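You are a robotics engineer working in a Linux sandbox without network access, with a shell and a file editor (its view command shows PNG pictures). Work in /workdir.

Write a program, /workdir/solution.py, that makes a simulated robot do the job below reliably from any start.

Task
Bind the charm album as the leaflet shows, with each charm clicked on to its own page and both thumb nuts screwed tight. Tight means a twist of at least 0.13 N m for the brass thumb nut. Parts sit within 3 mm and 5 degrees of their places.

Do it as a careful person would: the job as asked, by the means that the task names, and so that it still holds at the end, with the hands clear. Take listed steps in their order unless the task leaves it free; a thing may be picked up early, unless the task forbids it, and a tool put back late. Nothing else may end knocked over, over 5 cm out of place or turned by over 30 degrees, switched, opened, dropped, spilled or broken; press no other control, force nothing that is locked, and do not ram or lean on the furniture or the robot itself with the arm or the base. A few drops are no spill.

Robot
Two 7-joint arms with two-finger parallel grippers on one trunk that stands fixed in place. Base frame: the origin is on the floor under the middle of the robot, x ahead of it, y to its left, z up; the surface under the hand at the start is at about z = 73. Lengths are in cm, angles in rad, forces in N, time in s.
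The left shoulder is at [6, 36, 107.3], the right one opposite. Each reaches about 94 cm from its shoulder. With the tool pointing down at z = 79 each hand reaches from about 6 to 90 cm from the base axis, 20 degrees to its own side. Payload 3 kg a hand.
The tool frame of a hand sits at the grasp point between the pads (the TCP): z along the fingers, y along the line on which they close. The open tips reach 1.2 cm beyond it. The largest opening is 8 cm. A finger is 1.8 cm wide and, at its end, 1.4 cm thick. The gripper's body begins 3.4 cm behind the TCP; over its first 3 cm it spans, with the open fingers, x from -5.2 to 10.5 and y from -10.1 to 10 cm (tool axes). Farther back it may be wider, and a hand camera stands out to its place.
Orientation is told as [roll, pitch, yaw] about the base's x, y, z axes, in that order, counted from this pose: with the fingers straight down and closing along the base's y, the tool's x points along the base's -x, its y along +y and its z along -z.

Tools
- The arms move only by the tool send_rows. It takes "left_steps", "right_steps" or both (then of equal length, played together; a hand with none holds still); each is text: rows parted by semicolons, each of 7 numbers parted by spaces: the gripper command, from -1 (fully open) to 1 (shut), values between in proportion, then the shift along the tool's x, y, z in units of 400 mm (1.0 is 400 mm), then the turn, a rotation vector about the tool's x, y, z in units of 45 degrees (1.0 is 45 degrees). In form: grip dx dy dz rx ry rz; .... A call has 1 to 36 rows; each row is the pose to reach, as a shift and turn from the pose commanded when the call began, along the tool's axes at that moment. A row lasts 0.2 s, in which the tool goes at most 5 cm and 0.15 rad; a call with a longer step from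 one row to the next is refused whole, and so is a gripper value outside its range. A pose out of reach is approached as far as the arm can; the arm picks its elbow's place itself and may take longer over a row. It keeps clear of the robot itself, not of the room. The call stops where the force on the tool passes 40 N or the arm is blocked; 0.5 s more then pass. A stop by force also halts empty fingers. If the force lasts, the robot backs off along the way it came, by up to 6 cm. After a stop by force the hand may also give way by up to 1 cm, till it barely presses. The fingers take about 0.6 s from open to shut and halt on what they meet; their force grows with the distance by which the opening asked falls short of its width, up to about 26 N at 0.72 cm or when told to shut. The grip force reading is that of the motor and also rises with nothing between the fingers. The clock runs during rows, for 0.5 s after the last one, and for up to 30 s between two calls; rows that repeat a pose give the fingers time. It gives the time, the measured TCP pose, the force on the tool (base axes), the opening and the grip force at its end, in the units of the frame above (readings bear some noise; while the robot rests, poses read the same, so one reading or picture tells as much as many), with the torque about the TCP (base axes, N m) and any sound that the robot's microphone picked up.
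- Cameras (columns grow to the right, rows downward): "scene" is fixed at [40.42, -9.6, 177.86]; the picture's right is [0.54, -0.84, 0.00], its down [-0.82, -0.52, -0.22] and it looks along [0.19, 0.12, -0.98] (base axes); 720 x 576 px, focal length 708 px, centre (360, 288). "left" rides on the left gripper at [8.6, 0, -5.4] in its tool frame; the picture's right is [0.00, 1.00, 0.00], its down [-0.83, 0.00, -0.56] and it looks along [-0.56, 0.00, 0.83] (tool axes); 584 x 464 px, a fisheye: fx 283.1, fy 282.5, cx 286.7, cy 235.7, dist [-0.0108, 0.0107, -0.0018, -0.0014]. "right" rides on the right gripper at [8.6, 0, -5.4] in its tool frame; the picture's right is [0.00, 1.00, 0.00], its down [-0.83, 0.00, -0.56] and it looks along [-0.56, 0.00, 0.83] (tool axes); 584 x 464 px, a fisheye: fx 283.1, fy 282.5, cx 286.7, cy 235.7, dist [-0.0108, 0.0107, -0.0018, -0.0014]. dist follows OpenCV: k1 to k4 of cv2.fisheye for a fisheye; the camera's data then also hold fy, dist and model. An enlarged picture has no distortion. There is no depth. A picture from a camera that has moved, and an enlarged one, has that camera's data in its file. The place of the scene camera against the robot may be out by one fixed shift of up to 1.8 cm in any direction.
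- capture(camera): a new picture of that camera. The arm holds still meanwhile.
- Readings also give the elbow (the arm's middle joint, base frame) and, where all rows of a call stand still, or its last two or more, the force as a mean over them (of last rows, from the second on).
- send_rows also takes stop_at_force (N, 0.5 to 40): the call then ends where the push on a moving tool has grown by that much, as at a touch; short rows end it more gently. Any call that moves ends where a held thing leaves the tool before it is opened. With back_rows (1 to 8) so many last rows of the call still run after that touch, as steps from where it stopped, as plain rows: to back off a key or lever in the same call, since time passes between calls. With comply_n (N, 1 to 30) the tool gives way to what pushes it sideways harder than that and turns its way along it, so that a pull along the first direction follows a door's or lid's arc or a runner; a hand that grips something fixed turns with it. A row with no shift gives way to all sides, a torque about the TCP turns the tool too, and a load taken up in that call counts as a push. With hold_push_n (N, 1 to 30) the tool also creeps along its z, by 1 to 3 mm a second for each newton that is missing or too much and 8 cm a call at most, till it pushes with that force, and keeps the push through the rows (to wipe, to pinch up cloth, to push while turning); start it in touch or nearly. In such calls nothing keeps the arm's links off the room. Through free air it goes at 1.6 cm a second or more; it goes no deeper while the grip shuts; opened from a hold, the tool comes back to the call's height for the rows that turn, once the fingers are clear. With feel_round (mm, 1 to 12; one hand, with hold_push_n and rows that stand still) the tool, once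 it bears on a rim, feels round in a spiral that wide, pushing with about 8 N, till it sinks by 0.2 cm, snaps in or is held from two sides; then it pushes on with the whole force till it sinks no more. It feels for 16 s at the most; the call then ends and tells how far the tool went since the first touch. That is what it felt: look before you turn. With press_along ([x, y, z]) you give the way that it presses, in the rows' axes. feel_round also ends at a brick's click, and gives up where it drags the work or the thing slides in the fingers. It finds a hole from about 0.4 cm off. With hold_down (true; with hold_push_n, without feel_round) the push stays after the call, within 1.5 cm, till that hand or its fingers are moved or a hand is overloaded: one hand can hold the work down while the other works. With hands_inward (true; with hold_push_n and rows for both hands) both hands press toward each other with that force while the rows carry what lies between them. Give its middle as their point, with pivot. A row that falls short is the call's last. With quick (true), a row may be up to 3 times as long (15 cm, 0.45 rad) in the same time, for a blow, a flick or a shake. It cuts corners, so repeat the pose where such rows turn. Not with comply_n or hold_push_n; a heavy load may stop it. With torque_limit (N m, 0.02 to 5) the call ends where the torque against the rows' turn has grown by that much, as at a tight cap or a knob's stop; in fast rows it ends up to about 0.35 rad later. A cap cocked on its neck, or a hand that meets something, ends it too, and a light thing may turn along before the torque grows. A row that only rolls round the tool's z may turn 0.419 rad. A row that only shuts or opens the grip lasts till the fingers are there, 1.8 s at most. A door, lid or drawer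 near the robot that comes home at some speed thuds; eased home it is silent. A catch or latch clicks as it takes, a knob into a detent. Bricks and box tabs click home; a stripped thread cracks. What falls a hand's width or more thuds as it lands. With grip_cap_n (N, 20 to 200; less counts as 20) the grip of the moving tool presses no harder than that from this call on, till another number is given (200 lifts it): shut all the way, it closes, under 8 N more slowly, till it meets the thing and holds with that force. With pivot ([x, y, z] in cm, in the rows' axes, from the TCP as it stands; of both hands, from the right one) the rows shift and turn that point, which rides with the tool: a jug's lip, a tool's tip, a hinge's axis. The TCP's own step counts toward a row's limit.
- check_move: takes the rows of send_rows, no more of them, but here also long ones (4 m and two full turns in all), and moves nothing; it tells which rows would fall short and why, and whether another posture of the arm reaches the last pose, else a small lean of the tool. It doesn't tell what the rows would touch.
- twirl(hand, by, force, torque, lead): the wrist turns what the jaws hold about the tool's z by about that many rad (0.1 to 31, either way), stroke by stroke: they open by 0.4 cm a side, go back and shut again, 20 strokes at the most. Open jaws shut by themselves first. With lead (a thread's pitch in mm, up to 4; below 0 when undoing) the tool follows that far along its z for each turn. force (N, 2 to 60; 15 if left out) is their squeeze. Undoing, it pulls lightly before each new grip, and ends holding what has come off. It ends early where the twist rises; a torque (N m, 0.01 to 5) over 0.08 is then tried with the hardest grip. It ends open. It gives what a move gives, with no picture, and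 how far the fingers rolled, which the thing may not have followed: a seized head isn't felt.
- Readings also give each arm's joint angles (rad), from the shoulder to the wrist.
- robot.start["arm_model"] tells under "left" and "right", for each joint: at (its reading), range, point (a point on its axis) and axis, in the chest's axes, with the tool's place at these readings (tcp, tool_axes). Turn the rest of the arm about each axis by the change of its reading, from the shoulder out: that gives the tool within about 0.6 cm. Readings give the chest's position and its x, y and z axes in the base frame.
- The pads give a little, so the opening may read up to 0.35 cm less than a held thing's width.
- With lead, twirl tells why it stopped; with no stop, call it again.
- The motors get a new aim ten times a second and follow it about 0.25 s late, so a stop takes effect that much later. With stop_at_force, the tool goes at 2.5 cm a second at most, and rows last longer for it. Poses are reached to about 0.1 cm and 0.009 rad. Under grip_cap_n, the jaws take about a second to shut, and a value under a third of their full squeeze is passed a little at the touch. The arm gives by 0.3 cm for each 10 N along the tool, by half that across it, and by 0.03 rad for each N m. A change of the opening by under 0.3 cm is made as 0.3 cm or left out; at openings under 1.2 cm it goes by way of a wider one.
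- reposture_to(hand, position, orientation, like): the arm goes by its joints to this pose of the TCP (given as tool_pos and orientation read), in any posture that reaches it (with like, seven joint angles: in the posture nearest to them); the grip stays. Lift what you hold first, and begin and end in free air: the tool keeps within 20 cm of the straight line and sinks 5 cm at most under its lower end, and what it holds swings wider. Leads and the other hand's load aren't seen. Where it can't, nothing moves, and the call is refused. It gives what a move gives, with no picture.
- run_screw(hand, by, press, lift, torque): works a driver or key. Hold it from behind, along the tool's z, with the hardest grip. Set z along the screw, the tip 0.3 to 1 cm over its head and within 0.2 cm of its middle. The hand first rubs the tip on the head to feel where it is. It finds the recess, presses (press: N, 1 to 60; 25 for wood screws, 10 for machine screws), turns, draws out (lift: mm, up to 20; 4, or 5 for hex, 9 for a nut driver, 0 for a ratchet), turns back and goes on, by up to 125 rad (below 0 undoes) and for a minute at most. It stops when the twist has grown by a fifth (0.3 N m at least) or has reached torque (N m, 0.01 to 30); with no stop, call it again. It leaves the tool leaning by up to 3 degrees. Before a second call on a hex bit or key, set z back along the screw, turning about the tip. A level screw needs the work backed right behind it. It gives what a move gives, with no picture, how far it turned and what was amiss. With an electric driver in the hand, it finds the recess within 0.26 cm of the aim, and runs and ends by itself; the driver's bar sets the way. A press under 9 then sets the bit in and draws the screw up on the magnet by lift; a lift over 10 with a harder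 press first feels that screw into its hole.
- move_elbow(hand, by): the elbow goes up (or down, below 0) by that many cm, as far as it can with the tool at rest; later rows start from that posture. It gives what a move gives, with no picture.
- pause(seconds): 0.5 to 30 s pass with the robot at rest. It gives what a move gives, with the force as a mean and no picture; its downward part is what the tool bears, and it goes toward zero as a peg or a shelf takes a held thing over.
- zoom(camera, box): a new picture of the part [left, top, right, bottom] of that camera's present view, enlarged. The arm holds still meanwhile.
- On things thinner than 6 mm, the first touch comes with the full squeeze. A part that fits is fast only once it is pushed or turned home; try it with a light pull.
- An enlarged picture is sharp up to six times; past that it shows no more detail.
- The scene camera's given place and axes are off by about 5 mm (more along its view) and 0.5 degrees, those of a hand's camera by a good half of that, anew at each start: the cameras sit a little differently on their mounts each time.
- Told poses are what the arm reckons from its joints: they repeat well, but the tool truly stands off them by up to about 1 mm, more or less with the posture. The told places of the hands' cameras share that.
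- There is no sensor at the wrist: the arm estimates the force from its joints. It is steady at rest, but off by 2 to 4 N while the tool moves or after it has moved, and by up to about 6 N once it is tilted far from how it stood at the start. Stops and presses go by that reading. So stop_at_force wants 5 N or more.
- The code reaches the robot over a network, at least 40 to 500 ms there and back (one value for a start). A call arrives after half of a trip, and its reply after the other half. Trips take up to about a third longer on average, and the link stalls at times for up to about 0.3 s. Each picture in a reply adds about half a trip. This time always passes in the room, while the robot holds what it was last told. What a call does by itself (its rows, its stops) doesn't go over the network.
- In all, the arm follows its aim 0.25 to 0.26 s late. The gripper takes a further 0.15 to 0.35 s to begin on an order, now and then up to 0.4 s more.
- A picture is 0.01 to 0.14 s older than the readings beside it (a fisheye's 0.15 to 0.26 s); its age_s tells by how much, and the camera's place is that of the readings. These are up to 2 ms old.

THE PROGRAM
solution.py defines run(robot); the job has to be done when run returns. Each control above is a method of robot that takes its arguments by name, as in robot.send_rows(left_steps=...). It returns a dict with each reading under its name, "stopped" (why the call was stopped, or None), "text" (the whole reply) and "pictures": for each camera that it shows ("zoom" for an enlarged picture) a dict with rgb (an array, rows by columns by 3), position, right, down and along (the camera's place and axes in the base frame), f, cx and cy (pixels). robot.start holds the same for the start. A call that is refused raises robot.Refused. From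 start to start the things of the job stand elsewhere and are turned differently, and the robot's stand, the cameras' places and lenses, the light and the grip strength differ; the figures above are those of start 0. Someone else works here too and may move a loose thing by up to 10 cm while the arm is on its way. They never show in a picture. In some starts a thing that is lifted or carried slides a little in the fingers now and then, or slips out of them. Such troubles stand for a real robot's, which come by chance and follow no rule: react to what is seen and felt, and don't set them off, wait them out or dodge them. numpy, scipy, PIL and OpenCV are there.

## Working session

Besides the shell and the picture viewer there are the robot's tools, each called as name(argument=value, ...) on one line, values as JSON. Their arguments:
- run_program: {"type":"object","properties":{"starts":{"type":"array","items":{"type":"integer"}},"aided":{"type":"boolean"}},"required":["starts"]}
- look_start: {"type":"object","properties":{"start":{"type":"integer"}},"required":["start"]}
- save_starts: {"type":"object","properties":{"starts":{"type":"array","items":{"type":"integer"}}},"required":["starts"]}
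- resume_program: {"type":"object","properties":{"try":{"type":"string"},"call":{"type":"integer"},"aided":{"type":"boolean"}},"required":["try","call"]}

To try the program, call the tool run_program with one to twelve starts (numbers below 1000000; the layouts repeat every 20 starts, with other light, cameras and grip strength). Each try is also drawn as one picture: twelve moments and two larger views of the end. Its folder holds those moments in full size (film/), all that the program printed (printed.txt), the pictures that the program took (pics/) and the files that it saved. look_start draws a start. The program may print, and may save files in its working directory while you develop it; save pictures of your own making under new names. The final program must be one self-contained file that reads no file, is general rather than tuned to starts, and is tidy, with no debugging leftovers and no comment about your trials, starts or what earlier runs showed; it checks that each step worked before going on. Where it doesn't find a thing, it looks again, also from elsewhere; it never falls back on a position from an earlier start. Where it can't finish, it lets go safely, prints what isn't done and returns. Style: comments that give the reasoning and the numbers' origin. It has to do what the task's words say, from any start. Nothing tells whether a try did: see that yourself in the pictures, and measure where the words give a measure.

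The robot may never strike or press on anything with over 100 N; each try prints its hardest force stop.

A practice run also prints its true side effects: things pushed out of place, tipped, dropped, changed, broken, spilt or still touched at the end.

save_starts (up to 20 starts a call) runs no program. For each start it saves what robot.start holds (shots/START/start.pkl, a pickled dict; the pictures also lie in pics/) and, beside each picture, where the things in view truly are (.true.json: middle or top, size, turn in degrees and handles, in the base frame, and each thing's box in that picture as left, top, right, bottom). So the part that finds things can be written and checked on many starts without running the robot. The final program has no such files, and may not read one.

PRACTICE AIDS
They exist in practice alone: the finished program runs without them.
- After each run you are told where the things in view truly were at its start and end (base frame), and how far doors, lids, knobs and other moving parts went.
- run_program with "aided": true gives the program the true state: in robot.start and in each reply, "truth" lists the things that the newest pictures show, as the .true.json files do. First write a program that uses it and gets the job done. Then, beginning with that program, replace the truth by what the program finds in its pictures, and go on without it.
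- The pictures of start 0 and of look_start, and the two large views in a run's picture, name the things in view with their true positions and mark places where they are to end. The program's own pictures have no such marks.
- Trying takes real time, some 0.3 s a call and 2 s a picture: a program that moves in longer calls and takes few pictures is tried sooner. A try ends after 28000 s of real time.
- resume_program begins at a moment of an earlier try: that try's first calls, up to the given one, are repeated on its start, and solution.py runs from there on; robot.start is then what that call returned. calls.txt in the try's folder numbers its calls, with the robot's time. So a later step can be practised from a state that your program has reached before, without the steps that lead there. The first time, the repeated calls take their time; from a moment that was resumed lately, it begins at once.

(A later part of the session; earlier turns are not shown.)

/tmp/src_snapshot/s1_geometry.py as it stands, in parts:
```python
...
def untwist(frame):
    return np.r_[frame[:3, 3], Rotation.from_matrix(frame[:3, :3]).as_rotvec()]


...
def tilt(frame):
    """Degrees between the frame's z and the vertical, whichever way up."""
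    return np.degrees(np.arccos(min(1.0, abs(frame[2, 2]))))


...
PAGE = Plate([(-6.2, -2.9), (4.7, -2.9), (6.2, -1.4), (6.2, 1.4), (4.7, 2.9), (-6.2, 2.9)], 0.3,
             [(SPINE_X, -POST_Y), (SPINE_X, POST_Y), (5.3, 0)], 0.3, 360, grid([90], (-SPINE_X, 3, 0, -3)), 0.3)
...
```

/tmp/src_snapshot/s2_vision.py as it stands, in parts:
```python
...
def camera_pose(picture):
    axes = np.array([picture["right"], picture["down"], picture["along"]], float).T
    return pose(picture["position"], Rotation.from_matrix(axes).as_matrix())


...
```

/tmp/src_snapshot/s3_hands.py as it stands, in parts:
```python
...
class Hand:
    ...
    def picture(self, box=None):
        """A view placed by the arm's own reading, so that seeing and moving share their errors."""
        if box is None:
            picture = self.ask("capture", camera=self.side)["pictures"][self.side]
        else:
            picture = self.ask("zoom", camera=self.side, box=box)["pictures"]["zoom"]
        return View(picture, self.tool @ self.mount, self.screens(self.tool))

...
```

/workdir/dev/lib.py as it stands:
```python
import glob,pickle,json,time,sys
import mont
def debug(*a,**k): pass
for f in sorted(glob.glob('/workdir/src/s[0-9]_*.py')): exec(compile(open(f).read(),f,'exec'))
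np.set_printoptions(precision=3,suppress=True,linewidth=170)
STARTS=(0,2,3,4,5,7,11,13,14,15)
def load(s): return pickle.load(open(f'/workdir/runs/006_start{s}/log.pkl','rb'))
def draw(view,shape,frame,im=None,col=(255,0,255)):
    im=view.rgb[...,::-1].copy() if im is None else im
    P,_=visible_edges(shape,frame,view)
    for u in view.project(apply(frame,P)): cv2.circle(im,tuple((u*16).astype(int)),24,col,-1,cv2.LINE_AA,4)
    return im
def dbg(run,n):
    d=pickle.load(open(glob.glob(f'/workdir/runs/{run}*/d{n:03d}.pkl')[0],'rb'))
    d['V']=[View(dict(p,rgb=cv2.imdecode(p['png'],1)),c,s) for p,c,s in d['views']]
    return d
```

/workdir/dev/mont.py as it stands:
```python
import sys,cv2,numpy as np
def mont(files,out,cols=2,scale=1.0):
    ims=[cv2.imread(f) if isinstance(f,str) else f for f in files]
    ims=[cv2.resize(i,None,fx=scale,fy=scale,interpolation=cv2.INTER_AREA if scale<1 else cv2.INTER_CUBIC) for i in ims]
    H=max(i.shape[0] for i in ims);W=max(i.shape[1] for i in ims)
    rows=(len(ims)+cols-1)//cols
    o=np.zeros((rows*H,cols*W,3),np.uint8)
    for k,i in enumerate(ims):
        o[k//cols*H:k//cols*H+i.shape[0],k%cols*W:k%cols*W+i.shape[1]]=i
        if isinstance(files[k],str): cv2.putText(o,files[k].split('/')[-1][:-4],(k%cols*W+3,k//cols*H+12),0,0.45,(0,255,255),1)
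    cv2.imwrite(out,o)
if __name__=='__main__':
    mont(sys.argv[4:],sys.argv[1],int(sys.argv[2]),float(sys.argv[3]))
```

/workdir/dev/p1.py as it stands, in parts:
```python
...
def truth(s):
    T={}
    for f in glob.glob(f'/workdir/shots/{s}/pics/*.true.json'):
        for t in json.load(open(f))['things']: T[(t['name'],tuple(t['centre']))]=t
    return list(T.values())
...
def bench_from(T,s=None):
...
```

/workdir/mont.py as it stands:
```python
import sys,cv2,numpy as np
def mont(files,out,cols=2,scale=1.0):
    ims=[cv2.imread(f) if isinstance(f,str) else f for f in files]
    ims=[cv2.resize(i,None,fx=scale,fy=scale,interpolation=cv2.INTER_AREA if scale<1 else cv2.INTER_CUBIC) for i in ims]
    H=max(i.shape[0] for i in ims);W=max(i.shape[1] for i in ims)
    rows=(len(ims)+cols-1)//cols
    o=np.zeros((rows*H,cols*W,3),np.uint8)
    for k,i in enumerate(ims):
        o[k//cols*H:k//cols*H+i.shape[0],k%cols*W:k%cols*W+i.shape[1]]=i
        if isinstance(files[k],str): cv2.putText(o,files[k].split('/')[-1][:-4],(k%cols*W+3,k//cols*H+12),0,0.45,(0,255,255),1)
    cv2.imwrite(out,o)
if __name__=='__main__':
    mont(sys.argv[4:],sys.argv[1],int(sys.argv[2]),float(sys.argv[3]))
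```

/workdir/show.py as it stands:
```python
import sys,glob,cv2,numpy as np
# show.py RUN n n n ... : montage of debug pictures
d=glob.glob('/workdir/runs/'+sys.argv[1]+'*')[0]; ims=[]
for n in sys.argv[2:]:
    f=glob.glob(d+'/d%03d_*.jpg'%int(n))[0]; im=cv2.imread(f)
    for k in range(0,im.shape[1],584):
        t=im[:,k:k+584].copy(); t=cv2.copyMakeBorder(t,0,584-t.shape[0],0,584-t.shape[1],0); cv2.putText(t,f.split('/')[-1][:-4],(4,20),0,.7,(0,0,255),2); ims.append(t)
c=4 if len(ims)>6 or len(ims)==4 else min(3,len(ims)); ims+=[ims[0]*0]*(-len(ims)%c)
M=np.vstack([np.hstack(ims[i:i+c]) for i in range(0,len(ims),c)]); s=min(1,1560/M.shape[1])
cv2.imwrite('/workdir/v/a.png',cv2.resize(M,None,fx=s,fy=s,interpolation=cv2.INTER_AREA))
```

```bash
cd /workdir && for s in 10 5; do echo == $s; cut -c1-300 runs/015_start$s/printed.txt | sed 's/stopped in row.*got//' | grep -v '^.* found' ; done; grep -E '^==|MOCK|Trying|Giving|Error' /tmp/mockA.txt | cut -c1-220
```

```text
== 10
  22      calibrated left 0.99 0.96 [64.46 21.96 75.16] [ 0.15 -0.14  0.37  0.01 -0.    0.01]
  44      calibrated right 1.0 0.99 [ 54.96 -17.95  75.16] [ 0.    0.51  0.18  0.01 -0.    0.  ]
  44      board [65.82  2.01 74.71] -89.95 True
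  44      leaf 0
  64 d001 sight spine strip 1.0 [0.21 0.1  0.04]
  64      grasp spine strip left 5.59 5.8 0.7 [-165.11  -92.74] 0.03 [ 0.  -0.   0.9] [0.2  0.35 0.  ]
  70 d002 held spine strip 1.0 [0.   0.01 0.89] [ 0.   -0.01  0.01 -0.09  0.02  0.03] 5.75
  77 d003 seat 0.94 [-0.07  0.2   0.06 -0.07  0.17 -0.19]
  80 d004 held spine strip 1.0 [0.   0.02 0.89] [ 0.   -0.   -0.   -0.06  0.    0.09] 5.75
  87      peck [0. 0.] [-0.05 -0.04] 2.02 6.35 2.02 False [-0.6  0.   2.6]
  87 d005 held spine strip 0.86 [0.01 0.02 0.89] [ 0.01 -0.    0.01 -0.06  0.05  0.11] 5.75
  92 d006 seated spine strip 0.74 [ 0.04 -0.06 -0.01 -0.1  -0.52  0.22]
 103 d007 sight blue page 0.92 [ 0.18 -0.02  0.02]
 103      grasp blue page right 3.68 5.8 0.7 [90.17 26.26] 0.03 [5.3  0.   0.55] [0. 0. 0.]
 110 d008 held blue page 0.95 [5.35 0.06 0.55] [ 0.05 -0.06  0.    0.42 -0.11 -0.62] 5.73
 116 d009 seat 0.96 [ 0.06 -0.09  0.03 -0.04 -0.03  0.35]
 119 d010 held blue page 0.96 [5.35 0.06 0.55] [ 0.    0.   -0.01 -0.01  0.01  0.03] 5.73
 125      peck [0. 0.] [0.   0.04] 1.87 5.55 1.8 False [-2.7 -1.   0.7]
 125 d011 held blue page 0.89 [5.34 0.06 0.55] [-0.01  0.    0.01  0.01 -0.01  0.01] 5.73
 131 d012 seated blue page 0.91 [ 0.    0.02 -0.03 -0.06  0.14  0.03]
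 142 d013 sight gold ring 1.0 [ 0.21  0.11 -0.  ]
 142      grasp gold ring left 2.9 2.55 0.7 [-42.7   23.02] 0.01 [-0.   -0.    0.95] [0. 0. 0.]
 149 d014 held gold ring 1.0 [-0.05  0.01  0.93] [ 0.05 -0.03  0.02  0.36 -0.27 -0.  ] 2.07
 154 d015 seat 0.94 [-0.05 -0.01  0.03 -0.    0.11 -0.24]
 157 d016 held gold ring 1.0 [-0.06  0.01  0.93] [ 0.   -0.   -0.   -0.04 -0.05 -0.  ] 2.07
 162      peck [0. 0.] [ 0.04 -0.01] 0.05 0.65 -0.4 True [-1.4  0.5  1.9]
 162 d017 held gold ring 1.0 [-0.05  0.01  0.93] [-0.  0.  0. -0. -0.  0.] 2.07
 165      push 19  ['snap'] [ 0.12 -0.09 -0.16] [0. 0. 1.]
 169 d018 seated gold ring 1.0 [-0.09  0.02  0.02 -0.02 -0.2   0.  ]
 169      leaf 1
 174 d019 sight spine strip 1.0 [0.14 0.06 0.05]
 174      grasp spine strip left 3.91 5.8 0.7 [-91.04 -35.17] 0.02 [0.  0.  0.9] [0. 0. 0.]
 181 d020 held spine strip 1.0 [0.02 0.01 0.87] [ 0.02 -0.01  0.03 -0.3  -0.17 -0.01] 5.73
 187 d021 seat 0.93 [-0.06  0.03  0.06 -0.02  0.11 -0.39]
 190 d022 held spine strip 0.99 [0.02 0.01 0.86] [ 0.01  0.    0.    0.07  0.04 -0.13] 5.73
 195      peck [0. 0.] [ 0.03 -0.07] 4.27 5.25 0.95 True [-1.   0.2  1.6]
 199      peck [0.08 0.  ] [-0.06  0.03] 0.95 4.27 0.95 False [-0.9  0.9  2.2]
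 199 d023 held spine strip 0.85 [0.02 0.02 0.86] [-0.   -0.   -0.    0.07  0.06 -0.12] 5.73
 204 d024 seated spine strip 0.72 [-0.02  0.01 -0.01 -0.09 -0.59  0.02]
 208 d025 sight yellow page 0.95 [0.21 0.08 0.02]
 208      grasp yellow page left 2.25 5.8 0.7 [-90.11 -36.74] 0.16 [-5.3   0.    0.55] [0. 0. 0.]
 215 d026 held yellow page 0.98 [-5.39 -0.06  0.53] [ 0.09 -0.06  0.02  0.5   0.49 -0.81] 5.71
 221 d027 seat 0.91 [ 0.01  0.01  0.06 -0.06  0.08 -0.03]
 224 d028 held yellow page 0.98 [-5.39 -0.06  0.53] [-0.    0.   -0.   -0.01  0.    0.02] 5.71
 230      peck [0. 0.] [-0.04 -0.  ] 0.83 4.45 0.79 False [0.5 0.8 2.4]
 230 d029 held yellow page 0.81 [-5.4  -0.06  0.54] [ 0.01  0.   -0.    0.01 -0.03 -0.  ] 5.71
 236 d030 seated yellow page 0.9 [ 0.   -0.03 -0.01 -0.1   0.43 -0.05]
 246 d031 sight purple flower 0.81 [ 0.07 -0.14  0.03]
 246      grasp purple flower right 2.4 2.54 0.7 [54.72  1.33] 0.03 [-0.   -0.    0.95] [0. 0. 0.]
 253 d032 held purple flower 0.83 [-0.06 -0.01  0.95] [ 0.05 -0.02 -0.    0.04 -0.65  1.61] 2.31
 260 d033 seat 0.86 [ 0.04 -0.07 -0.02 -0.01  0.11  0.19]
 263 d034 held purple flower 0.8 [-0.07 -0.    0.96] [ 0.01 -0.   -0.01  0.14 -0.04  0.38] 2.31
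 268      peck [0. 0.] [0.04 0.05] 0.12 0.65 -0.4 True [-2.5  0.   0.5]
 268 d035 held purple flower 0.86 [-0.06 -0.01  0.96] [-0.    0.    0.   -0.25 -0.36 -0.  ] 2.31
 272      push 19  ['snap'] [0.14 0.07 0.  ] [-0.3  0.4  2.7]
 275 d036 seated purple flower 0.96 [-0.04  0.17  0.15 -0.03  0.39  0.06]
 275      leaf 2
 286 d037 sight spine strip 1.0 [0.12 0.04 0.03]
 286      grasp spine strip left 2.87 5.8 0.7 [-0.31 79.6 ] 0.02 [0.  0.  0.9] [0. 0. 0.]
 293 d038 held spine strip 1.0 [-0.03  0.01  0.93] [ 0.03  0.01 -0.03 -0.19  0.37 -0.26] 5.75
dev time limit
== 5
  16      calibrated left 0.97 0.98 [64.53 17.05 75.19] [ 0.   -0.08 -0.09 -0.   -0.    0.  ]
  32      calibrated right 1.0 1.0 [ 54.96 -22.95  75.17] [-0.18 -0.06 -0.22  0.   -0.   -0.  ]
  32      board [66.16 -3.05 74.73] -90.17 True
  32      leaf 0
  47 d001 inspected spine strip 0.99 0.93 0.0
  49 d002 sight spine strip 1.0 [0.03 0.04 0.02]
  49      grasp spine strip right 5.5 5.8 0.7 [  0.2  -83.12] 0.0 [0.  0.  0.9] [0. 0. 0.]
  54 d003 held spine strip 1.0 [-0.03 -0.01  0.91] [ 0.03 -0.01 -0.01 -0.16  0.04 -0.29] 5.74
  59 d004 seat 0.81 [-0.05 -0.16  0.04  0.03 -0.13  0.25]
  61 d005 held spine strip 1.0 [-0.04 -0.01  0.92] [ 0.01 -0.   -0.01  0.05  0.03  0.11] 5.74
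  67      peck [0. 0.] [-0.02  0.02] 2.0 6.35 1.99 False [ 0.5 -0.7  0.7]
  67 d006 held spine strip 0.88 [-0.06 -0.01  0.93] [ 0.01 -0.   -0.01  0.19 -0.09  0.26] 5.74
  71 d007 seated spine strip 0.85 [ 0.02 -0.01 -0.01  0.04  0.21 -0.41]
  76 d008 sight blue page 0.89 [-0.07  0.06  0.01]
  76      grasp blue page right 4.87 5.8 0.7 [90.15 30.23] 9.95 [ 5.22  0.   -0.02] [0. 0. 0.]
  81 d009 held blue page 0.95 [ 5.22  0.06 -0.03] [ 0.   -0.06  0.01  0.02 -0.17 -0.67] 5.71
  87 d010 seat 0.94 [ 0.01 -0.01  0.02 -0.02 -0.15 -0.01]
  89 d011 held blue page 0.97 [ 5.22  0.07 -0.02] [-0.   -0.   -0.01  0.17 -0.05  0.09] 5.71
  92      peck [0. 0.] [0.11 0.03] 4.57 5.55 1.44 True [-0.3 -0.2 -0.2]
  96      peck [0.08 0.  ] [-0.11 -0.03] 1.44 4.57 1.44 False [ 0.5  0.4 -0.2]
  96 d012 held blue page 0.91 [ 5.22  0.06 -0.02] [ 0.    0.    0.   -0.04  0.03 -0.03] 5.71
 101 d013 seated blue page 0.87 [ 0.02 -0.01 -0.03 -0.01  0.07  0.04]
 103 d014 sight gold ring 1.0 [-0.1  -0.05 -0.01]
 103      grasp gold ring right 2.4 2.4 0.7 [92.63  6.98] 0.01 [0.   0.   0.95] [0. 0. 0.]
 109 d015 held gold ring 0.98 [-0.13 -0.    1.01] [ 0.    0.13 -0.06  0.14 -0.03 -0.12] 2.07
 114 d016 seat 0.92 [-0.01 -0.02 -0.01  0.25  0.01  0.03]
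 117 d017 held gold ring 1.0 [-0.17 -0.    1.05] [-0.    0.04 -0.03  0.21  0.09 -0.  ] 2.05
 120      peck [0. 0.] [0.03 0.12] 0.03 0.65 -0.4 True [0.2 0.1 3. ]
 120 d018 held gold ring 1.0 [-0.17  0.    1.04] [-0.    0.    0.    0.06 -0.03 -0.  ] 2.05
 123      push 19  ['snap'] [ 0.08  0.14 -0.1 ] [0.8 0.  3.2]
 126 d019 seated gold ring 0.99 [-0.02  0.13  0.02 -0.18  0.23 -0.  ]
 126      leaf 1
 134 d020 sight spine strip 1.0 [-0.12  0.11  0.  ]
 134      grasp spine strip left 3.91 5.8 0.7 [-44.71  -0.56] 0.06 [-0.  -0.   0.9] [0. 0. 0.]
 140 d021 held spine strip 1.0 [-0.04  0.    0.87] [-0.04 -0.    0.03  0.13  0.45  0.04] 5.74
 145 d022 seat 0.93 [-0.03  0.05 -0.03 -0.02 -0.12 -0.1 ]
 147 d023 held spine strip 1.0 [-0.04  0.    0.88] [-0.   -0.   -0.    0.09  0.   -0.13] 5.74
 150      peck [0. 0.] [-0.04 -0.07] 4.34 5.25 0.94 True [-0.4  1.1  1.7]
 155      peck [0.08 0.  ] [-0.03  0.01] 0.91 4.34 0.94 False [-0.6  0.1  1.8]
 155 d024 held spine strip 0.87 [-0.03  0.    0.87] [ 0.01  0.    0.01 -0.08  0.05  0.11] 5.74
 158 d025 seated spine strip 0.68 [ 0.03  0.04  0.03  0.13 -0.7   0.06]
 161 d026 sight yellow page 0.92 [-0.24  0.12  0.  ]
 161      grasp yellow page left 2.25 5.8 0.7 [-90.02 -31.9 ] 0.15 [-5.3  -0.    0.55] [0.4 0.  0. ]
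 167 d027 held yellow page 0.98 [-5.41  0.07  0.51] [ 0.11  0.07  0.04  0.04 -0.41  0.66] 5.74
 171 d028 seat 0.92 [ 0.   -0.   -0.02  0.01 -0.13  0.07]
 174 d029 held yellow page 0.97 [-5.43  0.07  0.51] [ 0.02 -0.   -0.01 -0.01 -0.09 -0.  ] 5.74
 179      peck [0. 0.] [0.   0.04] 0.67 4.45 0.69 False [-0.5  1.7  1.3]
 179 d030 held yellow page 0.68 [-5.42  0.07  0.51] [-0.02 -0.    0.   -0.01  0.08 -0.01] 5.74
 183 d031 seated yellow page 0.86 [-0.03  0.01 -0.05  0.17 -0.03  0.11]
 193 d032 sight purple flower 0.7 [ 0.01 -0.    0.03]
 193      grasp purple flower right 2.42 2.37 0.7 [ 11.01 -51.46] 0.03 [0.   0.   0.95] [0. 0. 0.]
 198 d033 held purple flower 0.95 [-0.03  0.    1.01] [ 0.03  0.   -0.06 -0.01 -0.55  0.04] 2.29
 202 d034 seat 0.8 [-0.02 -0.08 -0.02  0.03 -0.05  0.15]
 204 d035 held purple flower 0.92 [ 0.01 -0.01  0.99] [-0.04 -0.01  0.02 -0.08  0.28 -0.17] 2.29
 208      peck [0. 0.] [0.07 0.04] 0.07 0.65 -0.4 True [0.9 0.  1.4]
 208 d036 held purple flower 0.91 [ 0.03 -0.01  0.97] [-0.02 -0.    0.02  0.13  0.18  0.14] 2.29
 211      push 19  ['snap'] [ 0.13  0.   -0.01] [-0.6 -0.4  0.3]
 214 d037 seated purple flower 0.96 [0.03 0.09 0.18 0.24 0.17 0.28]
 214      leaf 2
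 223 d038 sight spine strip 1.0 [-0.08  0.08  0.01]
 223      grasp spine strip left 2.73 5.8 0.7 [-50.49   0.69] 0.06 [-0.   0.   0.9] [0. 0. 0.]
 229 d039 held spine strip 1.0 [-0.06  0.01  0.88] [-0.06 -0.01  0.02 -0.05  0.56 -0.19] 5.74
 233 d040 seat 0.89 [-0.03  0.03 -0.04  0.01 -0.08 -0.01]
 236 d041 held spine strip 0.97 [-0.06  0.01  0.87] [ 0.    0.    0.01 -0.08 -0.01  0.11] 5.74
 239      peck [0. 0.] [ 0.02 -0.02] 3.25 4.15 0.05 True [-1.3  0.1  0.6]
 243      peck [0.08 0.  ] [-0.04 -0.01] 0.0 3.25 0.05 False [0.8 1.2 2.3]
 243 d042 held spine strip 0.76 [-0.05  0.    0.87] [ 0.01  0.    0.01  0.14  0.08 -0.16] 5.74
 247 d043 seated spine strip 0.82 [-0.01  0.02  0.01  0.07 -0.5  -0.08]
 249 d044 sight green page 0.96 [-0.07  0.09  0.02]
 249      grasp green page left 1.79 5.8 0.7 [-90.05   2.5 ] 0.21 [-5.3   0.    0.55] [0. 0. 0.]
 255 d045 held green page 0.94 [-5.33  0.02  0.54] [ 0.03  0.02  0.01 -0.05  0.1   0.12] 5.74
 259 d046 seat 0.83 [ 0.   -0.02 -0.02  0.01 -0.05 -0.08]
 261 d047 held green page 0.95 [-5.34  0.02  0.55] [ 0.01 -0.   -0.01 -0.01 -0.01 -0.  ] 5.74
 266      peck [0. 0.] [ 0.02 -0.08] 0.6 3.35 0.57 False [2.2 1.  1.7]
 266 d048 held green page 0.71 [-5.33  0.02  0.55] [-0.01  0.    0.   -0.01  0.03  0.01] 5.74
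 270 d049 seated green page 0.92 [ 0.08  0.04 -0.06 -0.07 -0.12 -0.1 ]
 280 d050 sight white hexagon 0.97 [ 0.03 -0.05 -0.01]
 281 d051 sight white hexagon 0.96 [ 0.01  0.   -0.01]
 281      grasp white hexagon right 3.5 2.34 0.7 [  9.18 -63.23] 0.0 [0.   0.   0.95] [0. 0. 0.]
 287 d052 held white hexagon 0.98 [-0.1  -0.01  1.06] [ 0.1  -0.01 -0.11  0.69 -0.86  0.02] 2.12
 291 d053 seat 0.74 [-0.02 -0.03 -0.08  0.27  0.12  0.13]
 293 d054 held white hexagon 0.98 [-0.08 -0.01  1.04] [-0.02  0.    0.02  0.05  0.09 -0.03] 2.12
 296      peck [0. 0.] [0.07 0.04] 0.05 0.65 -0.4 True [0.  0.4 2.6]
 296 d055 held white hexagon 0.96 [-0.07 -0.01  1.04] [-0.01  0.    0.    0.05  0.    0.07] 2.12
 299      push 19  ['snap'] [ 0.14  0.04 -0.07] [0.4 0.4 2.6]
dev time limit
Trying again: the spine strip has to be taken anew to go on the album.
== start 1 seed 0 robot time 834 calls 225 cpu 64 unbound [] []
Trying again: the gold ring is no longer where it was.
Trying again: the thumb nut has to be taken anew to go on the album.
== start 6 seed 0 robot time 846 calls 224 cpu 59 unbound [] []
Trying again: the thumb nut is not in the right hand as it should be.
Trying again: the thumb nut is not in the right hand as it should be.
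== start 8 seed 0 robot time 827 calls 227 cpu 59 unbound [] []
Trying again: the thumb nut has to be taken anew to go on the album.
Trying again: the thumb nut has to be taken anew to go on the album.
== start 9 seed 0 robot time 831 calls 226 cpu 64 unbound [] []
Trying again: the red cog is no longer where it was.
Trying again: the red cog is no longer where it was.
Trying again: the red cog is no longer where it was.
Trying again: the red cog is no longer where it was.
Trying again: the red cog is no longer where it was.
Trying again: the red cog is no longer where it was.
Trying again: the red cog is no longer where it was.
Trying again: the red cog is no longer where it was.
Trying again: the red cog is no longer where it was.
Trying again: the red cog is no longer where it was.
Trying again: the red cog is no longer where it was.
Trying again: the red cog is no longer where it was.
Giving up: the red cog is no longer where it was.
== start 12 seed 0 robot time 586 calls 220 cpu 78 unbound ['thumb nut', 'thumb nut', 'red cog'] []
Trying again: the yellow page has to be taken anew to go on the album.
Trying again: the spine strip has shifted in the fingers.
Trying again: the spine strip has to be taken anew to go on the album.
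Trying again: the thumb nut is not in the right hand as it should be.
Trying again: the thumb nut is not in the right hand as it should be.
Trying again: the thumb nut is not in the right hand as it should be.
== start 16 seed 0 robot time 934 calls 270 cpu 76 unbound [] []
Trying again: the spine strip has to be taken anew to go on the album.
Trying again: the black page has to be taken anew to go on the album.
Trying again: the thumb nut is no longer where it was.
Trying again: the thumb nut has to be taken anew to go on the album.
Trying again: the thumb nut has to be taken anew to go on the album.
== start 17 seed 0 robot time 883 calls 247 cpu 70 unbound [] []
== start 18 seed 0 robot time 784 calls 209 cpu 58 unbound [] []
Trying again: the spine strip has to be taken anew to go on the album.
Trying again: the thumb nut is no longer where it was.
Trying again: the thumb nut is no longer where it was.
Trying again: the thumb nut is no longer where it was.
Trying again: the thumb nut is no longer where it was.
Trying again: the thumb nut is no longer where it was.
Trying again: the thumb nut is no longer where it was.
Trying again: the thumb nut is no longer where it was.
Trying again: the thumb nut is no longer where it was.
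Trying again: the thumb nut is no longer where it was.
Trying again: the thumb nut is no longer where it was.
Trying again: the thumb nut is no longer where it was.
Trying again: the thumb nut is no longer where it was.
Giving up: the thumb nut is no longer where it was.
== start 19 seed 0 robot time 776 calls 261 cpu 78 unbound ['thumb nut'] []
```

```bash
cd /workdir/dev && cat p1.py m0.py | head -80; cat > /tmp/q.py <<'E'
import sys; sys.path.insert(0,'/workdir/dev')
from p1 import *
F=pickle.load(open('frames.pkl','rb'))
for n,fs in F.items():
    b=bench_from(truth(n),n)
    for p,f in zip(b.parts,fs):
        if p.shape is not PAGE and f is not None and tilt(f)>3:
            g=inv(b.board)@f; print(n,p.name,g[:3,3].round(2),'tilt',round(tilt(f)),'axis',g[:3,2].round(2),'y',g[:3,1].round(2))
E
python3 /tmp/q.py
```

```text
from lib import *
class FakeRobot:
    def __init__(s,start): s.start=start
SH={'strip':STRIP,'tag':PAGE,'album':PAGE,'ring':RING,'flower':FLOWER,'hexagon':HEXAGON,'sun':SUN,'cog':COG,'thumb':NUT}
def truth(s):
    T={}
    for f in glob.glob(f'/workdir/shots/{s}/pics/*.true.json'):
        for t in json.load(open(f))['things']: T[(t['name'],tuple(t['centre']))]=t
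    return list(T.values())
LF=pickle.load(open('/workdir/dev/leaflets.pkl','rb'))
def bench_from(T,s=None):
    ref={'black':(0,-20),'blue':(9.5,-20),'green':(-9.5,-20),'yellow':(0,20),'pink':(9.5,20)}
    t=[t for t in T if t['name'].split()[0] in ref][0]; bx,by=np.array(t['centre'][:2])-ref[t['name'].split()[0]]
    b=Bench(); B=pose((bx+1.5,by,74.7))@turn('z',-90)
    for t in T:
        sh=SH[t['name'].split()[1]]; c=list(t['centre'])
        p=[p for p in b.parts if p.shape is sh and p.frame is None and (sh is not PAGE or p.colour==t['name'].split()[0])][0]
        if sh is PAGE: c[2]=75.15
        elif t['tilt']==0 and c[2]>74.4: c[2]=74.1+sh.thick/2
        p.frame=pose(c)@turn('z',t['yaw']+(12.75 if sh is COG else 0)); p.tilt=t['tilt']
        if 0<t['tilt']<180:
            q=apply(inv(B),c); d=[(q[0]-40,(1,0)),(-40-q[0],(-1,0)),(q[1]-13.35,(0,1)),(-17.65-q[1],(0,-1))]
            o=B[:3,:3]@[*max(d)[1],0]; p.frame=twist(np.r_[c,np.cross(UP,o)*np.radians(t['tilt'])])@turn('z',t['yaw'])
    b.board=B; b.album=B.copy(); b.leaflet=B@(pose((0,16,-1.3)) if s is None else LF[s])
    return b

if __name__=='__main__':
  for s in map(int,sys.argv[1:]):
    st=pickle.load(open(f'/workdir/shots/{s}/start.pkl','rb')); H=[Hand(FakeRobot(st),h) for h in ('left','right')]
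    b=bench_from(truth(s),s); out=[]; t0=time.time()
    full=apply(b.album,block((-6.2,-2.9,0),(6.2,2.9,STACK+.1)))
    shut=[p.name for p in b.strips+b.charms+b.nuts if p.frame is not None and apart(p.frame,b.album)[0]<16 and not grasps(p,H,b.terrain([p],[full]))]
    order=[x for lv in range(5) for x in ((b.strips,lv),([b.pages[lv]],lv),([b.charms[lv]],lv))]+[([n],0) for n in b.nuts]
    for group,lv in order:
        best=None
        group=[p for p in group if not p.bound and p.frame is not None]
        if not group: continue
        for p in group:
            if p.shape is STRIP: p.seat=strip_seat(lv)
            seat=b.seat(p); ter=b.terrain([p]); P=plans(p,H,seat,ter)
            if P:
                c=P[0].cost+min(12,apart(p.frame,b.album)[0])
                if best is None or c<best[0]: best=(c,P[0],p,seat,ter)
        name=p.name.split()[0]
        if best is None: out.append(name+':NONE'); p.bound=True; p.frame=seat; continue
        _,g,p,seat,ter=best
        w=placing(p,g.hand,g.load,g.width,seat,ter)
        lean=round(np.degrees(np.arcsin(-g.tool[2,0])))
        out.append(f"{name[:3]}:{g.hand.side[0]}{g.cost:.0f}"+(f"/l{lean}" if lean else '')+('/ROLL' if abs(g.tool[2,1])>.05 else '')+(f"/s{g.spare}" if g.spare<.7 else '')+('/SIDE' if p.shape is STRIP and g.width<5 else '')+(f"/h{w[2]:.1f}" if w and w[2]>0 else '')+('' if w else '/REST'))
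        p.bound=True; p.frame=seat
    print(s,' '.join(out),round(time.time()-t0),'SHUT',shut,flush=True)
from lib import *
from p1 import truth,bench_from,SH
M=pickle.load(open('mounts.pkl','rb'))
def views(s,tag,told=False):
    L=load(s); out=[]
    for l in L[1:]:
        if l['tag']==tag:
            t0,m=M[s,l['h']]; t=camera_pose(l['pic'])@inv(t0)
            boxes=np.array(finger_ends(8)+finger_roots(8)+BODY[:2])
            v=View(l['pic'],t@(t0 if told else m),[(t@pose((a+b)/2),(b-a)/2+.08) for a,b in boxes]); v.l=l; out.append(v)
    return out
0 teal sun [-20.07 -18.08  -0.65] tilt 40 axis [-0.   -0.65  0.76] y [ 0.91 -0.32 -0.27]
2 gold ring [-41.09  -8.42  -0.87] tilt 90 axis [ 1.   -0.02  0.  ] y [0.02 1.   0.  ]
2 purple flower [ 22.47 -18.52  -0.45] tilt 90 axis [ 0.05 -1.    0.  ] y [ 0.75  0.04 -0.66]
3 spine strip [-11.07 -18.61  -0.6 ] tilt 22 axis [-0.   -0.37  0.93] y [0.91 0.39 0.16]
4 thumb nut [ 20.37 -18.9   -0.93] tilt 90 axis [0.01 1.   0.  ] y [-1.    0.01  0.01]
4 red cog [40.39 -6.39 -0.56] tilt 47 axis [0.74 0.01 0.68] y [ 0.06  0.99 -0.08]
7 spine strip [-24.48 -18.68  -0.71] tilt 39 axis [ 0.02 -0.62  0.78] y [-1.   -0.05 -0.01]
11 teal sun [-20.03 -17.97  -0.62] tilt 47 axis [ 0.   -0.73  0.69] y [0.95 0.21 0.22]
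13 white hexagon [-32.47 -18.67  -0.68] tilt 90 axis [-0.05  1.    0.01] y [-0.87 -0.04 -0.5 ]
13 spine strip [  0.56 -17.98  -0.25] tilt 19 axis [ 0.08 -0.32  0.94] y [-0.6  -0.77 -0.22]
13 spine strip [-32.39  14.05  -0.6 ] tilt 29 axis [-0.    0.48  0.88] y [ 0.95 -0.27  0.15]
14 spine strip [-40.97 -10.63  -0.72] tilt 19 axis [-0.33 -0.01  0.94] y [-0.53 -0.82 -0.2 ]
14 spine strip [-40.72   5.99  -0.58] tilt 24 axis [-0.41 -0.    0.91] y [ 0.42 -0.89  0.18]
14 spine strip [ 13.41 -17.99  -0.49] tilt 27 axis [ 0.   -0.45  0.89] y [-0.9   0.39  0.2 ]
15 teal sun [-40.96   6.37  -0.83] tilt 30 axis [-0.5   0.    0.87] y [-0.33 -0.93 -0.19]
15 spine strip [-19.41 -18.66  -0.48] tilt 16 axis [-0.   -0.27  0.96] y [0.14 0.95 0.27]
15 spine strip [  4.09 -18.31  -0.51] tilt 17 axis [-0.05 -0.28  0.96] y [0.74 0.63 0.22]
15 spine strip [ -3.36 -14.13  -0.72] tilt 3 axis [-0.04 -0.04  1.  ] y [-0.92 -0.4  -0.05]
```

```bash
cd /workdir && awk '/== start 9/,/== start 12/' /tmp/mockA.txt | grep -n -B3 -A6 'red cog is no' | head -50 | cut -c1-160; awk '/== start 18/,/== start 19/' /tmp/mockA.txt | grep -B4 -A6 'nut is no' | head -40| cut -c1-160;  awk '/== start 6/,/== start 8/' /tmp/mockA.txt | grep -B4 -A3 'nut is not' | head -40| cut -c1-160
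```

```text
136- 418 seated black page 0.92 [ 0.02  0.    0.05 -0.05 -0.15 -0.  ]
137- 423 inspected red cog 0.84 0.98 0.0
138- 427 sight red cog 0.04 [-0.07 -0.06  0.  ]
139:Trying again: the red cog is no longer where it was.
140- 432 seek red cog
141- 432 found red cog 0.95 [ 8.86  1.29 -0.2 ] 0.0 True
142- 437 inspected red cog 0.79 0.98 0.0
143- 441 sight red cog 0.04 [-0.06 -0.06  0.  ]
144:Trying again: the red cog is no longer where it was.
145- 447 seek red cog
146- 447 found red cog 0.94 [ 8.87  1.29 -0.2 ] 0.0 True
147- 451 inspected red cog 0.82 0.98 0.0
148- 455 sight red cog 0.04 [-0.05 -0.04  0.  ]
149:Trying again: the red cog is no longer where it was.
150- 461 seek red cog
151- 461 found red cog 0.95 [ 8.88  1.28 -0.2 ] 0.0 True
152- 465 inspected red cog 0.79 0.98 0.0
153- 469 sight red cog 0.04 [-0.07 -0.07  0.  ]
154:Trying again: the red cog is no longer where it was.
155- 475 seek red cog
156- 475 found red cog 0.96 [ 8.86  1.29 -0.2 ] 0.0 True
157- 479 inspected red cog 0.82 0.98 0.0
158- 483 sight red cog 0.04 [-0.05 -0.07  0.  ]
159:Trying again: the red cog is no longer where it was.
160- 489 seek red cog
161- 489 found red cog 0.96 [ 8.88  1.28 -0.2 ] 0.0 True
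162- 494 inspected red cog 0.79 0.98 0.0
163- 497 sight red cog 0.04 [-0.07 -0.06  0.  ]
164:Trying again: the red cog is no longer where it was.
165- 503 seek red cog
166- 503 found red cog 0.98 [ 8.87  1.29 -0.2 ] 0.0 True
167- 508 inspected red cog 0.8 0.98 0.0
168- 511 sight red cog 0.04 [-0.06 -0.08  0.  ]
169:Trying again: the red cog is no longer where it was.
170- 517 seek red cog
171- 517 found red cog 0.95 [ 8.87  1.29 -0.2 ] 0.0 True
172- 522 inspected red cog 0.8 0.98 0.0
173- 526 sight red cog 0.04 [-0.05 -0.06  0.  ]
174:Trying again: the red cog is no longer where it was.
175- 531 seek red cog
176- 531 found red cog 0.95 [ 8.87  1.29 -0.2 ] 0.0 True
177- 536 inspected red cog 0.82 0.98 0.0
178- 540 sight red cog 0.04 [-0.06 -0.08  0.  ]
179:Trying again: the red cog is no longer where it was.
180- 545 seek red cog
181- 545 found red cog 0.94 [ 8.87  1.28 -0.2 ] 0.0 True
182- 550 inspected red cog 0.81 0.98 0.0
183- 554 sight red cog 0.04 [-0.07 -0.06  0.  ]
184:Trying again: the red cog is no longer where it was.
185- 559 seek red cog
 632 nut 0.79 [-0.03  0.03 -0.    0.02  0.01  3.39]
 632 nut [-5.3  2. ]
 636 inspected thumb nut 0.7 0.96 0.0
 638 sight thumb nut 0.1 [0.37 0.3  0.  ]
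Trying again: the thumb nut is no longer where it was.
 643 seek thumb nut
 643 found thumb nut 1.05 [2.85 5.66 0.09] 68.8 False
 648 inspected thumb nut 0.74 0.97 0.12
 650 sight thumb nut 0.08 [ 0.45  0.22 -0.  ]
Trying again: the thumb nut is no longer where it was.
 655 seek thumb nut
 655 found thumb nut 1.04 [2.71 5.65 0.11] 68.91 False
 660 inspected thumb nut 0.41 0.49 0.0
 660 found thumb nut 0.9 [2.82 5.68 0.13] 23.46 False
 663 inspected thumb nut 0.76 0.97 0.11
 665 sight thumb nut 0.11 [ 0.38 -0.68 -0.  ]
Trying again: the thumb nut is no longer where it was.
 670 seek thumb nut
 670 found thumb nut 0.92 [2.79 5.67 0.14] 22.32 False
 675 inspected thumb nut 0.73 0.95 0.09
 677 sight thumb nut 0.04 [-0.03 -0.01  0.  ]
Trying again: the thumb nut is no longer where it was.
 682 seek thumb nut
 682 found thumb nut 0.9 [2.79 5.64 0.18] 20.83 False
 687 inspected thumb nut 0.75 0.97 0.0
 688 sight thumb nut 0.1 [0.38 0.03 0.  ]
Trying again: the thumb nut is no longer where it was.
 694 seek thumb nut
 694 found thumb nut 0.9 [2.79 5.63 0.19] 20.99 False
 698 inspected thumb nut 0.77 0.96 0.14
 700 sight thumb nut 0.1 [ 0.38 -0.23  0.  ]
Trying again: the thumb nut is no longer where it was.
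 706 seek thumb nut
 706 found thumb nut 0.9 [2.79 5.64 0.18] 20.69 False
 710 inspected thumb nut 0.74 0.98 0.0
 712 sight thumb nut 0.07 [-0.02  0.04 -0.  ]
Trying again: the thumb nut is no longer where it was.
 717 seek thumb nut
 717 found thumb nut 0.88 [2.79 5.63 0.19] 20.97 False
 722 inspected thumb nut 0.77 0.98 0.23
 601 nut [-5.3  2. ]
 612 inspected thumb nut 0.75 0.98 0.0
 621 sight thumb nut 0.78 [-0.  0. -0.]
 621 grasp thumb nut right 2.2 1.8 0.7 [93.33 -3.48] 0.0 [0.  0.  0.9] [0. 0. 0.]
Trying again: the thumb nut is not in the right hand as it should be.
 628 lay down thumb nut [-10.    -8.    -0.05] 0.0
 635 sight thumb nut 0.57 [-0. -0. -0.]
 635 grasp thumb nut right 2.2 1.8 0.7 [87.02  3.04] 0.0 [0.  0.  0.9] [0. 0. 0.]
Trying again: the thumb nut is not in the right hand as it should be.
 642 lay down thumb nut [-10.    -8.    -0.05] 0.0
 657 sight thumb nut 0.75 [ 0. -0. -0.]
 657 grasp thumb nut left 2.2 2.2 0.7 [-77.35   3.56] 0.0 [-0.   0.   0.9] [0. 0. 0.]
```

```bash
cd /workdir && python3 show.py 015_start15 1 2 39 48
```

```text
(no output)
```

View /workdir/v/a.png

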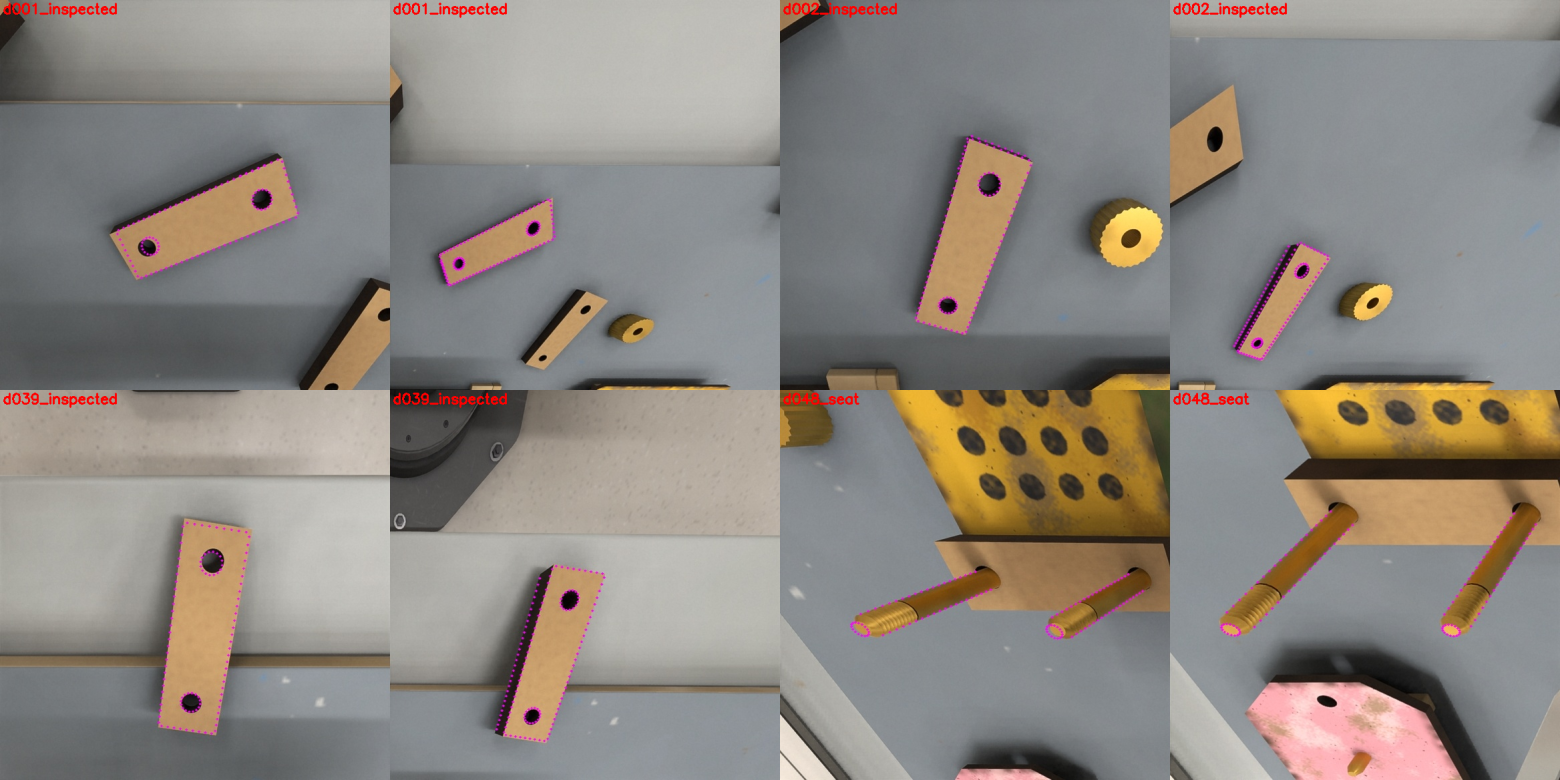

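```bash
cd /workdir/dev && cat > /tmp/q.py <<'E'
import sys; sys.path.insert(0,'/workdir/dev')
from lib import *
for n in range(1,45):
    d=dbg('015_start15',n)
    for v in d['V']:
        print(n,d['args'][0],(v.camera[:3,3]-v.picture['position']).round(3),np.round(v.camera[:3,3],1),v.picture.get('age_s'))
E
python3 /tmp/q.py | head -70
```

```text
1 inspected [-0.194  0.038  0.018] [ 37.9 -14.6  86.2] 0.204
1 inspected [-0.144  0.018 -0.032] [ 41.9 -18.7  86.2] 0.225
2 inspected [-0.165  0.029 -0.019] [43.  -8.3 86. ] 0.207
2 inspected [-0.123  0.035 -0.024] [ 45.  -14.3  86. ] 0.208
3 sight [0.334 0.66  0.626] [50.6  1.4 83.6] 0.179
4 held [0.321 0.662 0.657] [50.3  1.7 82.5] 0.196
5 seat [0.108 0.727 0.637] [56.2 -8.7 90.1] 0.182
5 seat [0.075 0.718 0.658] [56.  -2.7 90.3] 0.193
6 held [0.09  0.741 0.647] [56.  -2.4 88. ] 0.182
7 held [0.08  0.741 0.637] [56.  -2.3 82.5] 0.191
8 seated [0.048 0.71  0.657] [56.  -8.7 86.2] 0.204
9 sight [-0.099 -0.244 -0.034] [ 64.  -41.3  84.5] 0.203
10 held [-0.09  -0.253 -0.014] [ 63.9 -41.5  83.6] 0.204
11 seat [-0.074 -0.243 -0.024] [ 66.  -16.6  90.2] 0.211
11 seat [-0.111 -0.263 -0.024] [ 66.  -22.7  90.2] 0.222
12 held [-0.053 -0.226 -0.047] [ 55.9 -21.4  88.2] 0.22
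13 held [-0.074 -0.261 -0.055] [ 55.8 -21.6  83.3] 0.221
14 seated [-0.074 -0.261 -0.025] [ 56.1 -24.1  86.7] 0.201
15 sight [-0.174  0.012 -0.054] [50.4 -0.3 84.3] 0.204
16 held [-0.161  0.006 -0.019] [50.5  0.  83.3] 0.221
17 seat [-0.22  -0.118 -0.014] [ 51.9 -22.2  86.6] 0.223
17 seat [-0.192 -0.147 -0.038] [ 56.1 -26.4  86.6] 0.201
18 held [-0.184 -0.123 -0.046] [ 49.6 -26.7  84. ] 0.211
19 held [-0.168 -0.114 -0.003] [ 49.7 -26.7  82.6] 0.212
20 seated [-0.156 -0.118 -0.03 ] [ 54.1 -24.5  87.2] 0.228
21 sight [-0.107  0.086 -0.009] [ 58.3 -22.3  84.2] 0.228
22 held [-0.135  0.086 -0.01 ] [ 58.4 -22.4  83.3] 0.222
23 seat [-0.184  0.018 -0.041] [ 52.1 -12.6  90.1] 0.203
23 seat [-0.2    0.014 -0.047] [ 56.1 -16.8  90.1] 0.214
24 held [-0.168  0.034 -0.027] [ 47.4 -12.6  88.7] 0.222
25 held [-0.167  0.017 -0.037] [ 47.4 -12.6  83.3] 0.23
26 seated [-0.197  0.034 -0.03 ] [ 52.1 -12.6  87.2] 0.229
27 sight [0.087 0.609 0.754] [54.6 16.4 85.2] 0.193
28 held [0.04  0.601 0.782] [54.5 16.5 84.4] 0.207
29 seat [0.095 0.618 0.76 ] [56.  -8.6 90.1] 0.211
29 seat [0.105 0.613 0.788] [ 52.2 -12.7  90.2] 0.179
30 held [0.112 0.621 0.742] [56.1 -3.5 88.8] 0.207
31 held [0.086 0.586 0.738] [56.1 -3.6 84.2] 0.188
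32 seated [0.054 0.598 0.78 ] [ 55.9 -12.   87.8] 0.192
33 sight [-0.208 -0.09  -0.029] [ 31.9 -41.   84.2] 0.223
34 held [-0.211 -0.096 -0.006] [ 31.9 -40.9  83.4] 0.231
35 seat [-0.174 -0.149 -0.047] [ 53.8 -24.1  87.7] 0.209
35 seat [-0.187 -0.176 -0.016] [ 50.  -20.2  90.9] 0.22
36 held [-0.156 -0.168 -0.017] [ 51.6 -27.8  85.4] 0.214
37 held [-0.16  -0.165 -0.028] [ 51.6 -27.8  84. ] 0.225
38 seated [-0.167 -0.162 -0.024] [ 53.9 -24.3  88.3] 0.229
39 inspected [-0.153  0.028 -0.036] [33.4  1.3 85.1] 0.215
39 inspected [-0.163  0.049 -0.016] [35.4 -4.8 85. ] 0.226
40 sight [ 0.146 -0.167 -0.029] [45.5  0.4 83.1] 0.207
41 held [ 0.165 -0.181 -0.033] [45.4  0.5 82.4] 0.202
42 seat [ 0.136 -0.138 -0.06 ] [ 60.  -12.7  90.2] 0.224
42 seat [ 0.151 -0.148 -0.04 ] [ 66.  -12.7  90.2] 0.201
43 held [ 0.121 -0.178 -0.05 ] [ 65.3 -12.6  85.7] 0.225
44 held [ 0.141 -0.138 -0.08 ] [ 65.3 -12.7  81.5] 0.21
```

```bash
cd /workdir && ls runs/015_start15 | head -20; sed -n 20,40p runs/015_start15/calls.txt | cut -c1-250; ls runs/015_start15/pics | head; cat runs/015_start15/pics/$(ls runs/015_start15/pics | grep json | sed -n 20p)
```

```text
calls.txt
d001.pkl
d001_inspected.jpg
d002.pkl
d002_inspected.jpg
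d003.pkl
d003_sight.jpg
d004.pkl
d004_held.jpg
d005.pkl
d005_seat.jpg
d006.pkl
d006_held.jpg
d007.pkl
d007_held.jpg
d008.pkl
d008_seated.jpg
d009.pkl
d009_sight.jpg
d010.pkl
20 23.9 s zoom
21 26.1 s send_rows
22 26.1 s zoom
23 28.5 s send_rows
24 28.6 s zoom
25 30.0 s send_rows
26 30.0 s zoom
27 31.4 s send_rows
28 31.5 s zoom
29 31.5 s zoom
30 31.6 s zoom
31 50.3 s send_rows
32 50.4 s zoom
33 51.6 s send_rows
34 51.6 s zoom
35 58.6 s send_rows
36 58.6 s zoom
37 59.8 s send_rows
38 59.8 s zoom
39 64.2 s send_rows
40 68.9 s send_rows
000_left.json
000_left.png
000_right.json
000_right.png
000_scene.json
000_scene.png
003_left.json
003_left.png
004_right.json
004_right.png
{"position": [38.1, -14.64, 86.19], "right": [-0.0, 1.0, -0.0036], "down": [0.8271, 0.0021, 0.5621], "along": [0.5621, -0.003, -0.8271], "f": 534.7, "cx": 295.1, "cy": 482.4, "age_s": 0.204}
```

```bash
cd /workdir/dev && cat > /tmp/q.py <<'E'
import sys; sys.path.insert(0,'/workdir/dev')
from lib import *
for run in ('015_start15','015_start4','015_start10'):
  S={}
  for n in range(1,38):
    d=dbg(run,n)
    for v in d['V']:
        x=untwist(inv(v.camera)@camera_pose(v.picture))*(1,1,1,57.3,57.3,57.3)
        S.setdefault(round(x[2]*0+ (np.argmin([norm(x-y) for y in S.get('ref',[x])]))),[])
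        print(run,n,d['args'][0],x) if run=='015_start15' and n<20 else None
E
python3 /tmp/q.py | head -70; grep -n "zoom\|capture" /workdir/exp/*.py | head; python3 - <<'E'
import pickle
L=pickle.load(open('/workdir/runs/006_start15/log.pkl','rb')); print(L[1].keys(), {k:v for k,v in L[1]['pic'].items() if k!='rgb'})
E
```

```text
015_start15 1 inspected [-0.039  0.15   0.125  0.01  -0.035  0.081]
015_start15 1 inspected [-0.019  0.137  0.055  0.015 -0.012  0.1  ]
015_start15 2 inspected [-0.029  0.147  0.077  0.034  0.031  0.044]
015_start15 2 inspected [-0.035  0.116  0.05  -0.027 -0.034 -0.013]
015_start15 3 sight [-0.112  0.074  0.96   0.387  0.355  0.223]
015_start15 4 held [-0.1    0.06   0.98   0.322  0.366  0.235]
015_start15 5 seat [-0.104  0.071  0.965  0.333  0.454  0.155]
015_start15 5 seat [-0.079  0.058  0.971  0.353  0.381  0.143]
015_start15 6 held [-0.087  0.079  0.981  0.291  0.409  0.193]
015_start15 7 held [-0.077  0.086  0.974  0.301  0.401  0.205]
015_start15 8 seated [-0.047  0.048  0.966  0.359  0.36   0.2  ]
015_start15 9 sight [-0.101  0.22   0.108  0.019  0.021  0.086]
015_start15 10 held [-0.09   0.218  0.131 -0.03  -0.031 -0.012]
015_start15 11 seat [-0.073  0.215  0.117 -0.036  0.003  0.135]
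015_start15 11 seat [-0.111  0.231  0.128 -0.03   0.039  0.071]
015_start15 12 held [-0.051  0.215  0.088 -0.005 -0.071  0.057]
015_start15 13 held [-0.072  0.247  0.102  0.029 -0.053  0.048]
015_start15 14 seated [-0.071  0.231  0.127  0.018 -0.056  0.037]
015_start15 15 sight [-0.013  0.174  0.053  0.026 -0.098  0.066]
015_start15 16 held [-0.003  0.144  0.075 -0.006 -0.031  0.143]
015_start15 17 seat [-0.069  0.207  0.124  0.03  -0.056  0.051]
015_start15 17 seat [-0.032  0.219  0.104  0.006  0.037  0.046]
015_start15 18 held [-0.043  0.205  0.084  0.053 -0.02   0.154]
015_start15 19 held [-0.038  0.167  0.109 -0.038 -0.082  0.103]
/workdir/exp/e2.py:12:            print(e); T=[t for h in ('left','right','scene') for t in robot.capture(camera=h)['truth'] if t['name']==part.name]
/workdir/exp/e4.py:10:        print(e); T=[t for h in ('left','right','scene') for t in robot.capture(camera=h)['truth'] if t['name']==part.name]
/workdir/exp/e5.py:13:            print(e); T=[t for h in ('left','right','scene') for t in robot.capture(camera=h)['truth'] if t['name']==part.name]
dict_keys(['tag', 'pic', 'h', 'p', 'R', 'gap', 'truth', 'box']) {'position': array([ 45.37,  15.98, 115.34]), 'right': array([-8.e-04,  1.e+00, -1.e-04]), 'down': array([8.274e-01, 7.000e-04, 5.617e-01]), 'along': array([ 5.617e-01,  4.000e-04, -8.274e-01]), 'f': 283.1, 'cx': 286.7, 'cy': 235.7, 'fy': 282.5, 'dist': array([-0.0108,  0.0107, -0.0018, -0.0014]), 'model': 'fisheye', 'age_s': 0.2}
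```

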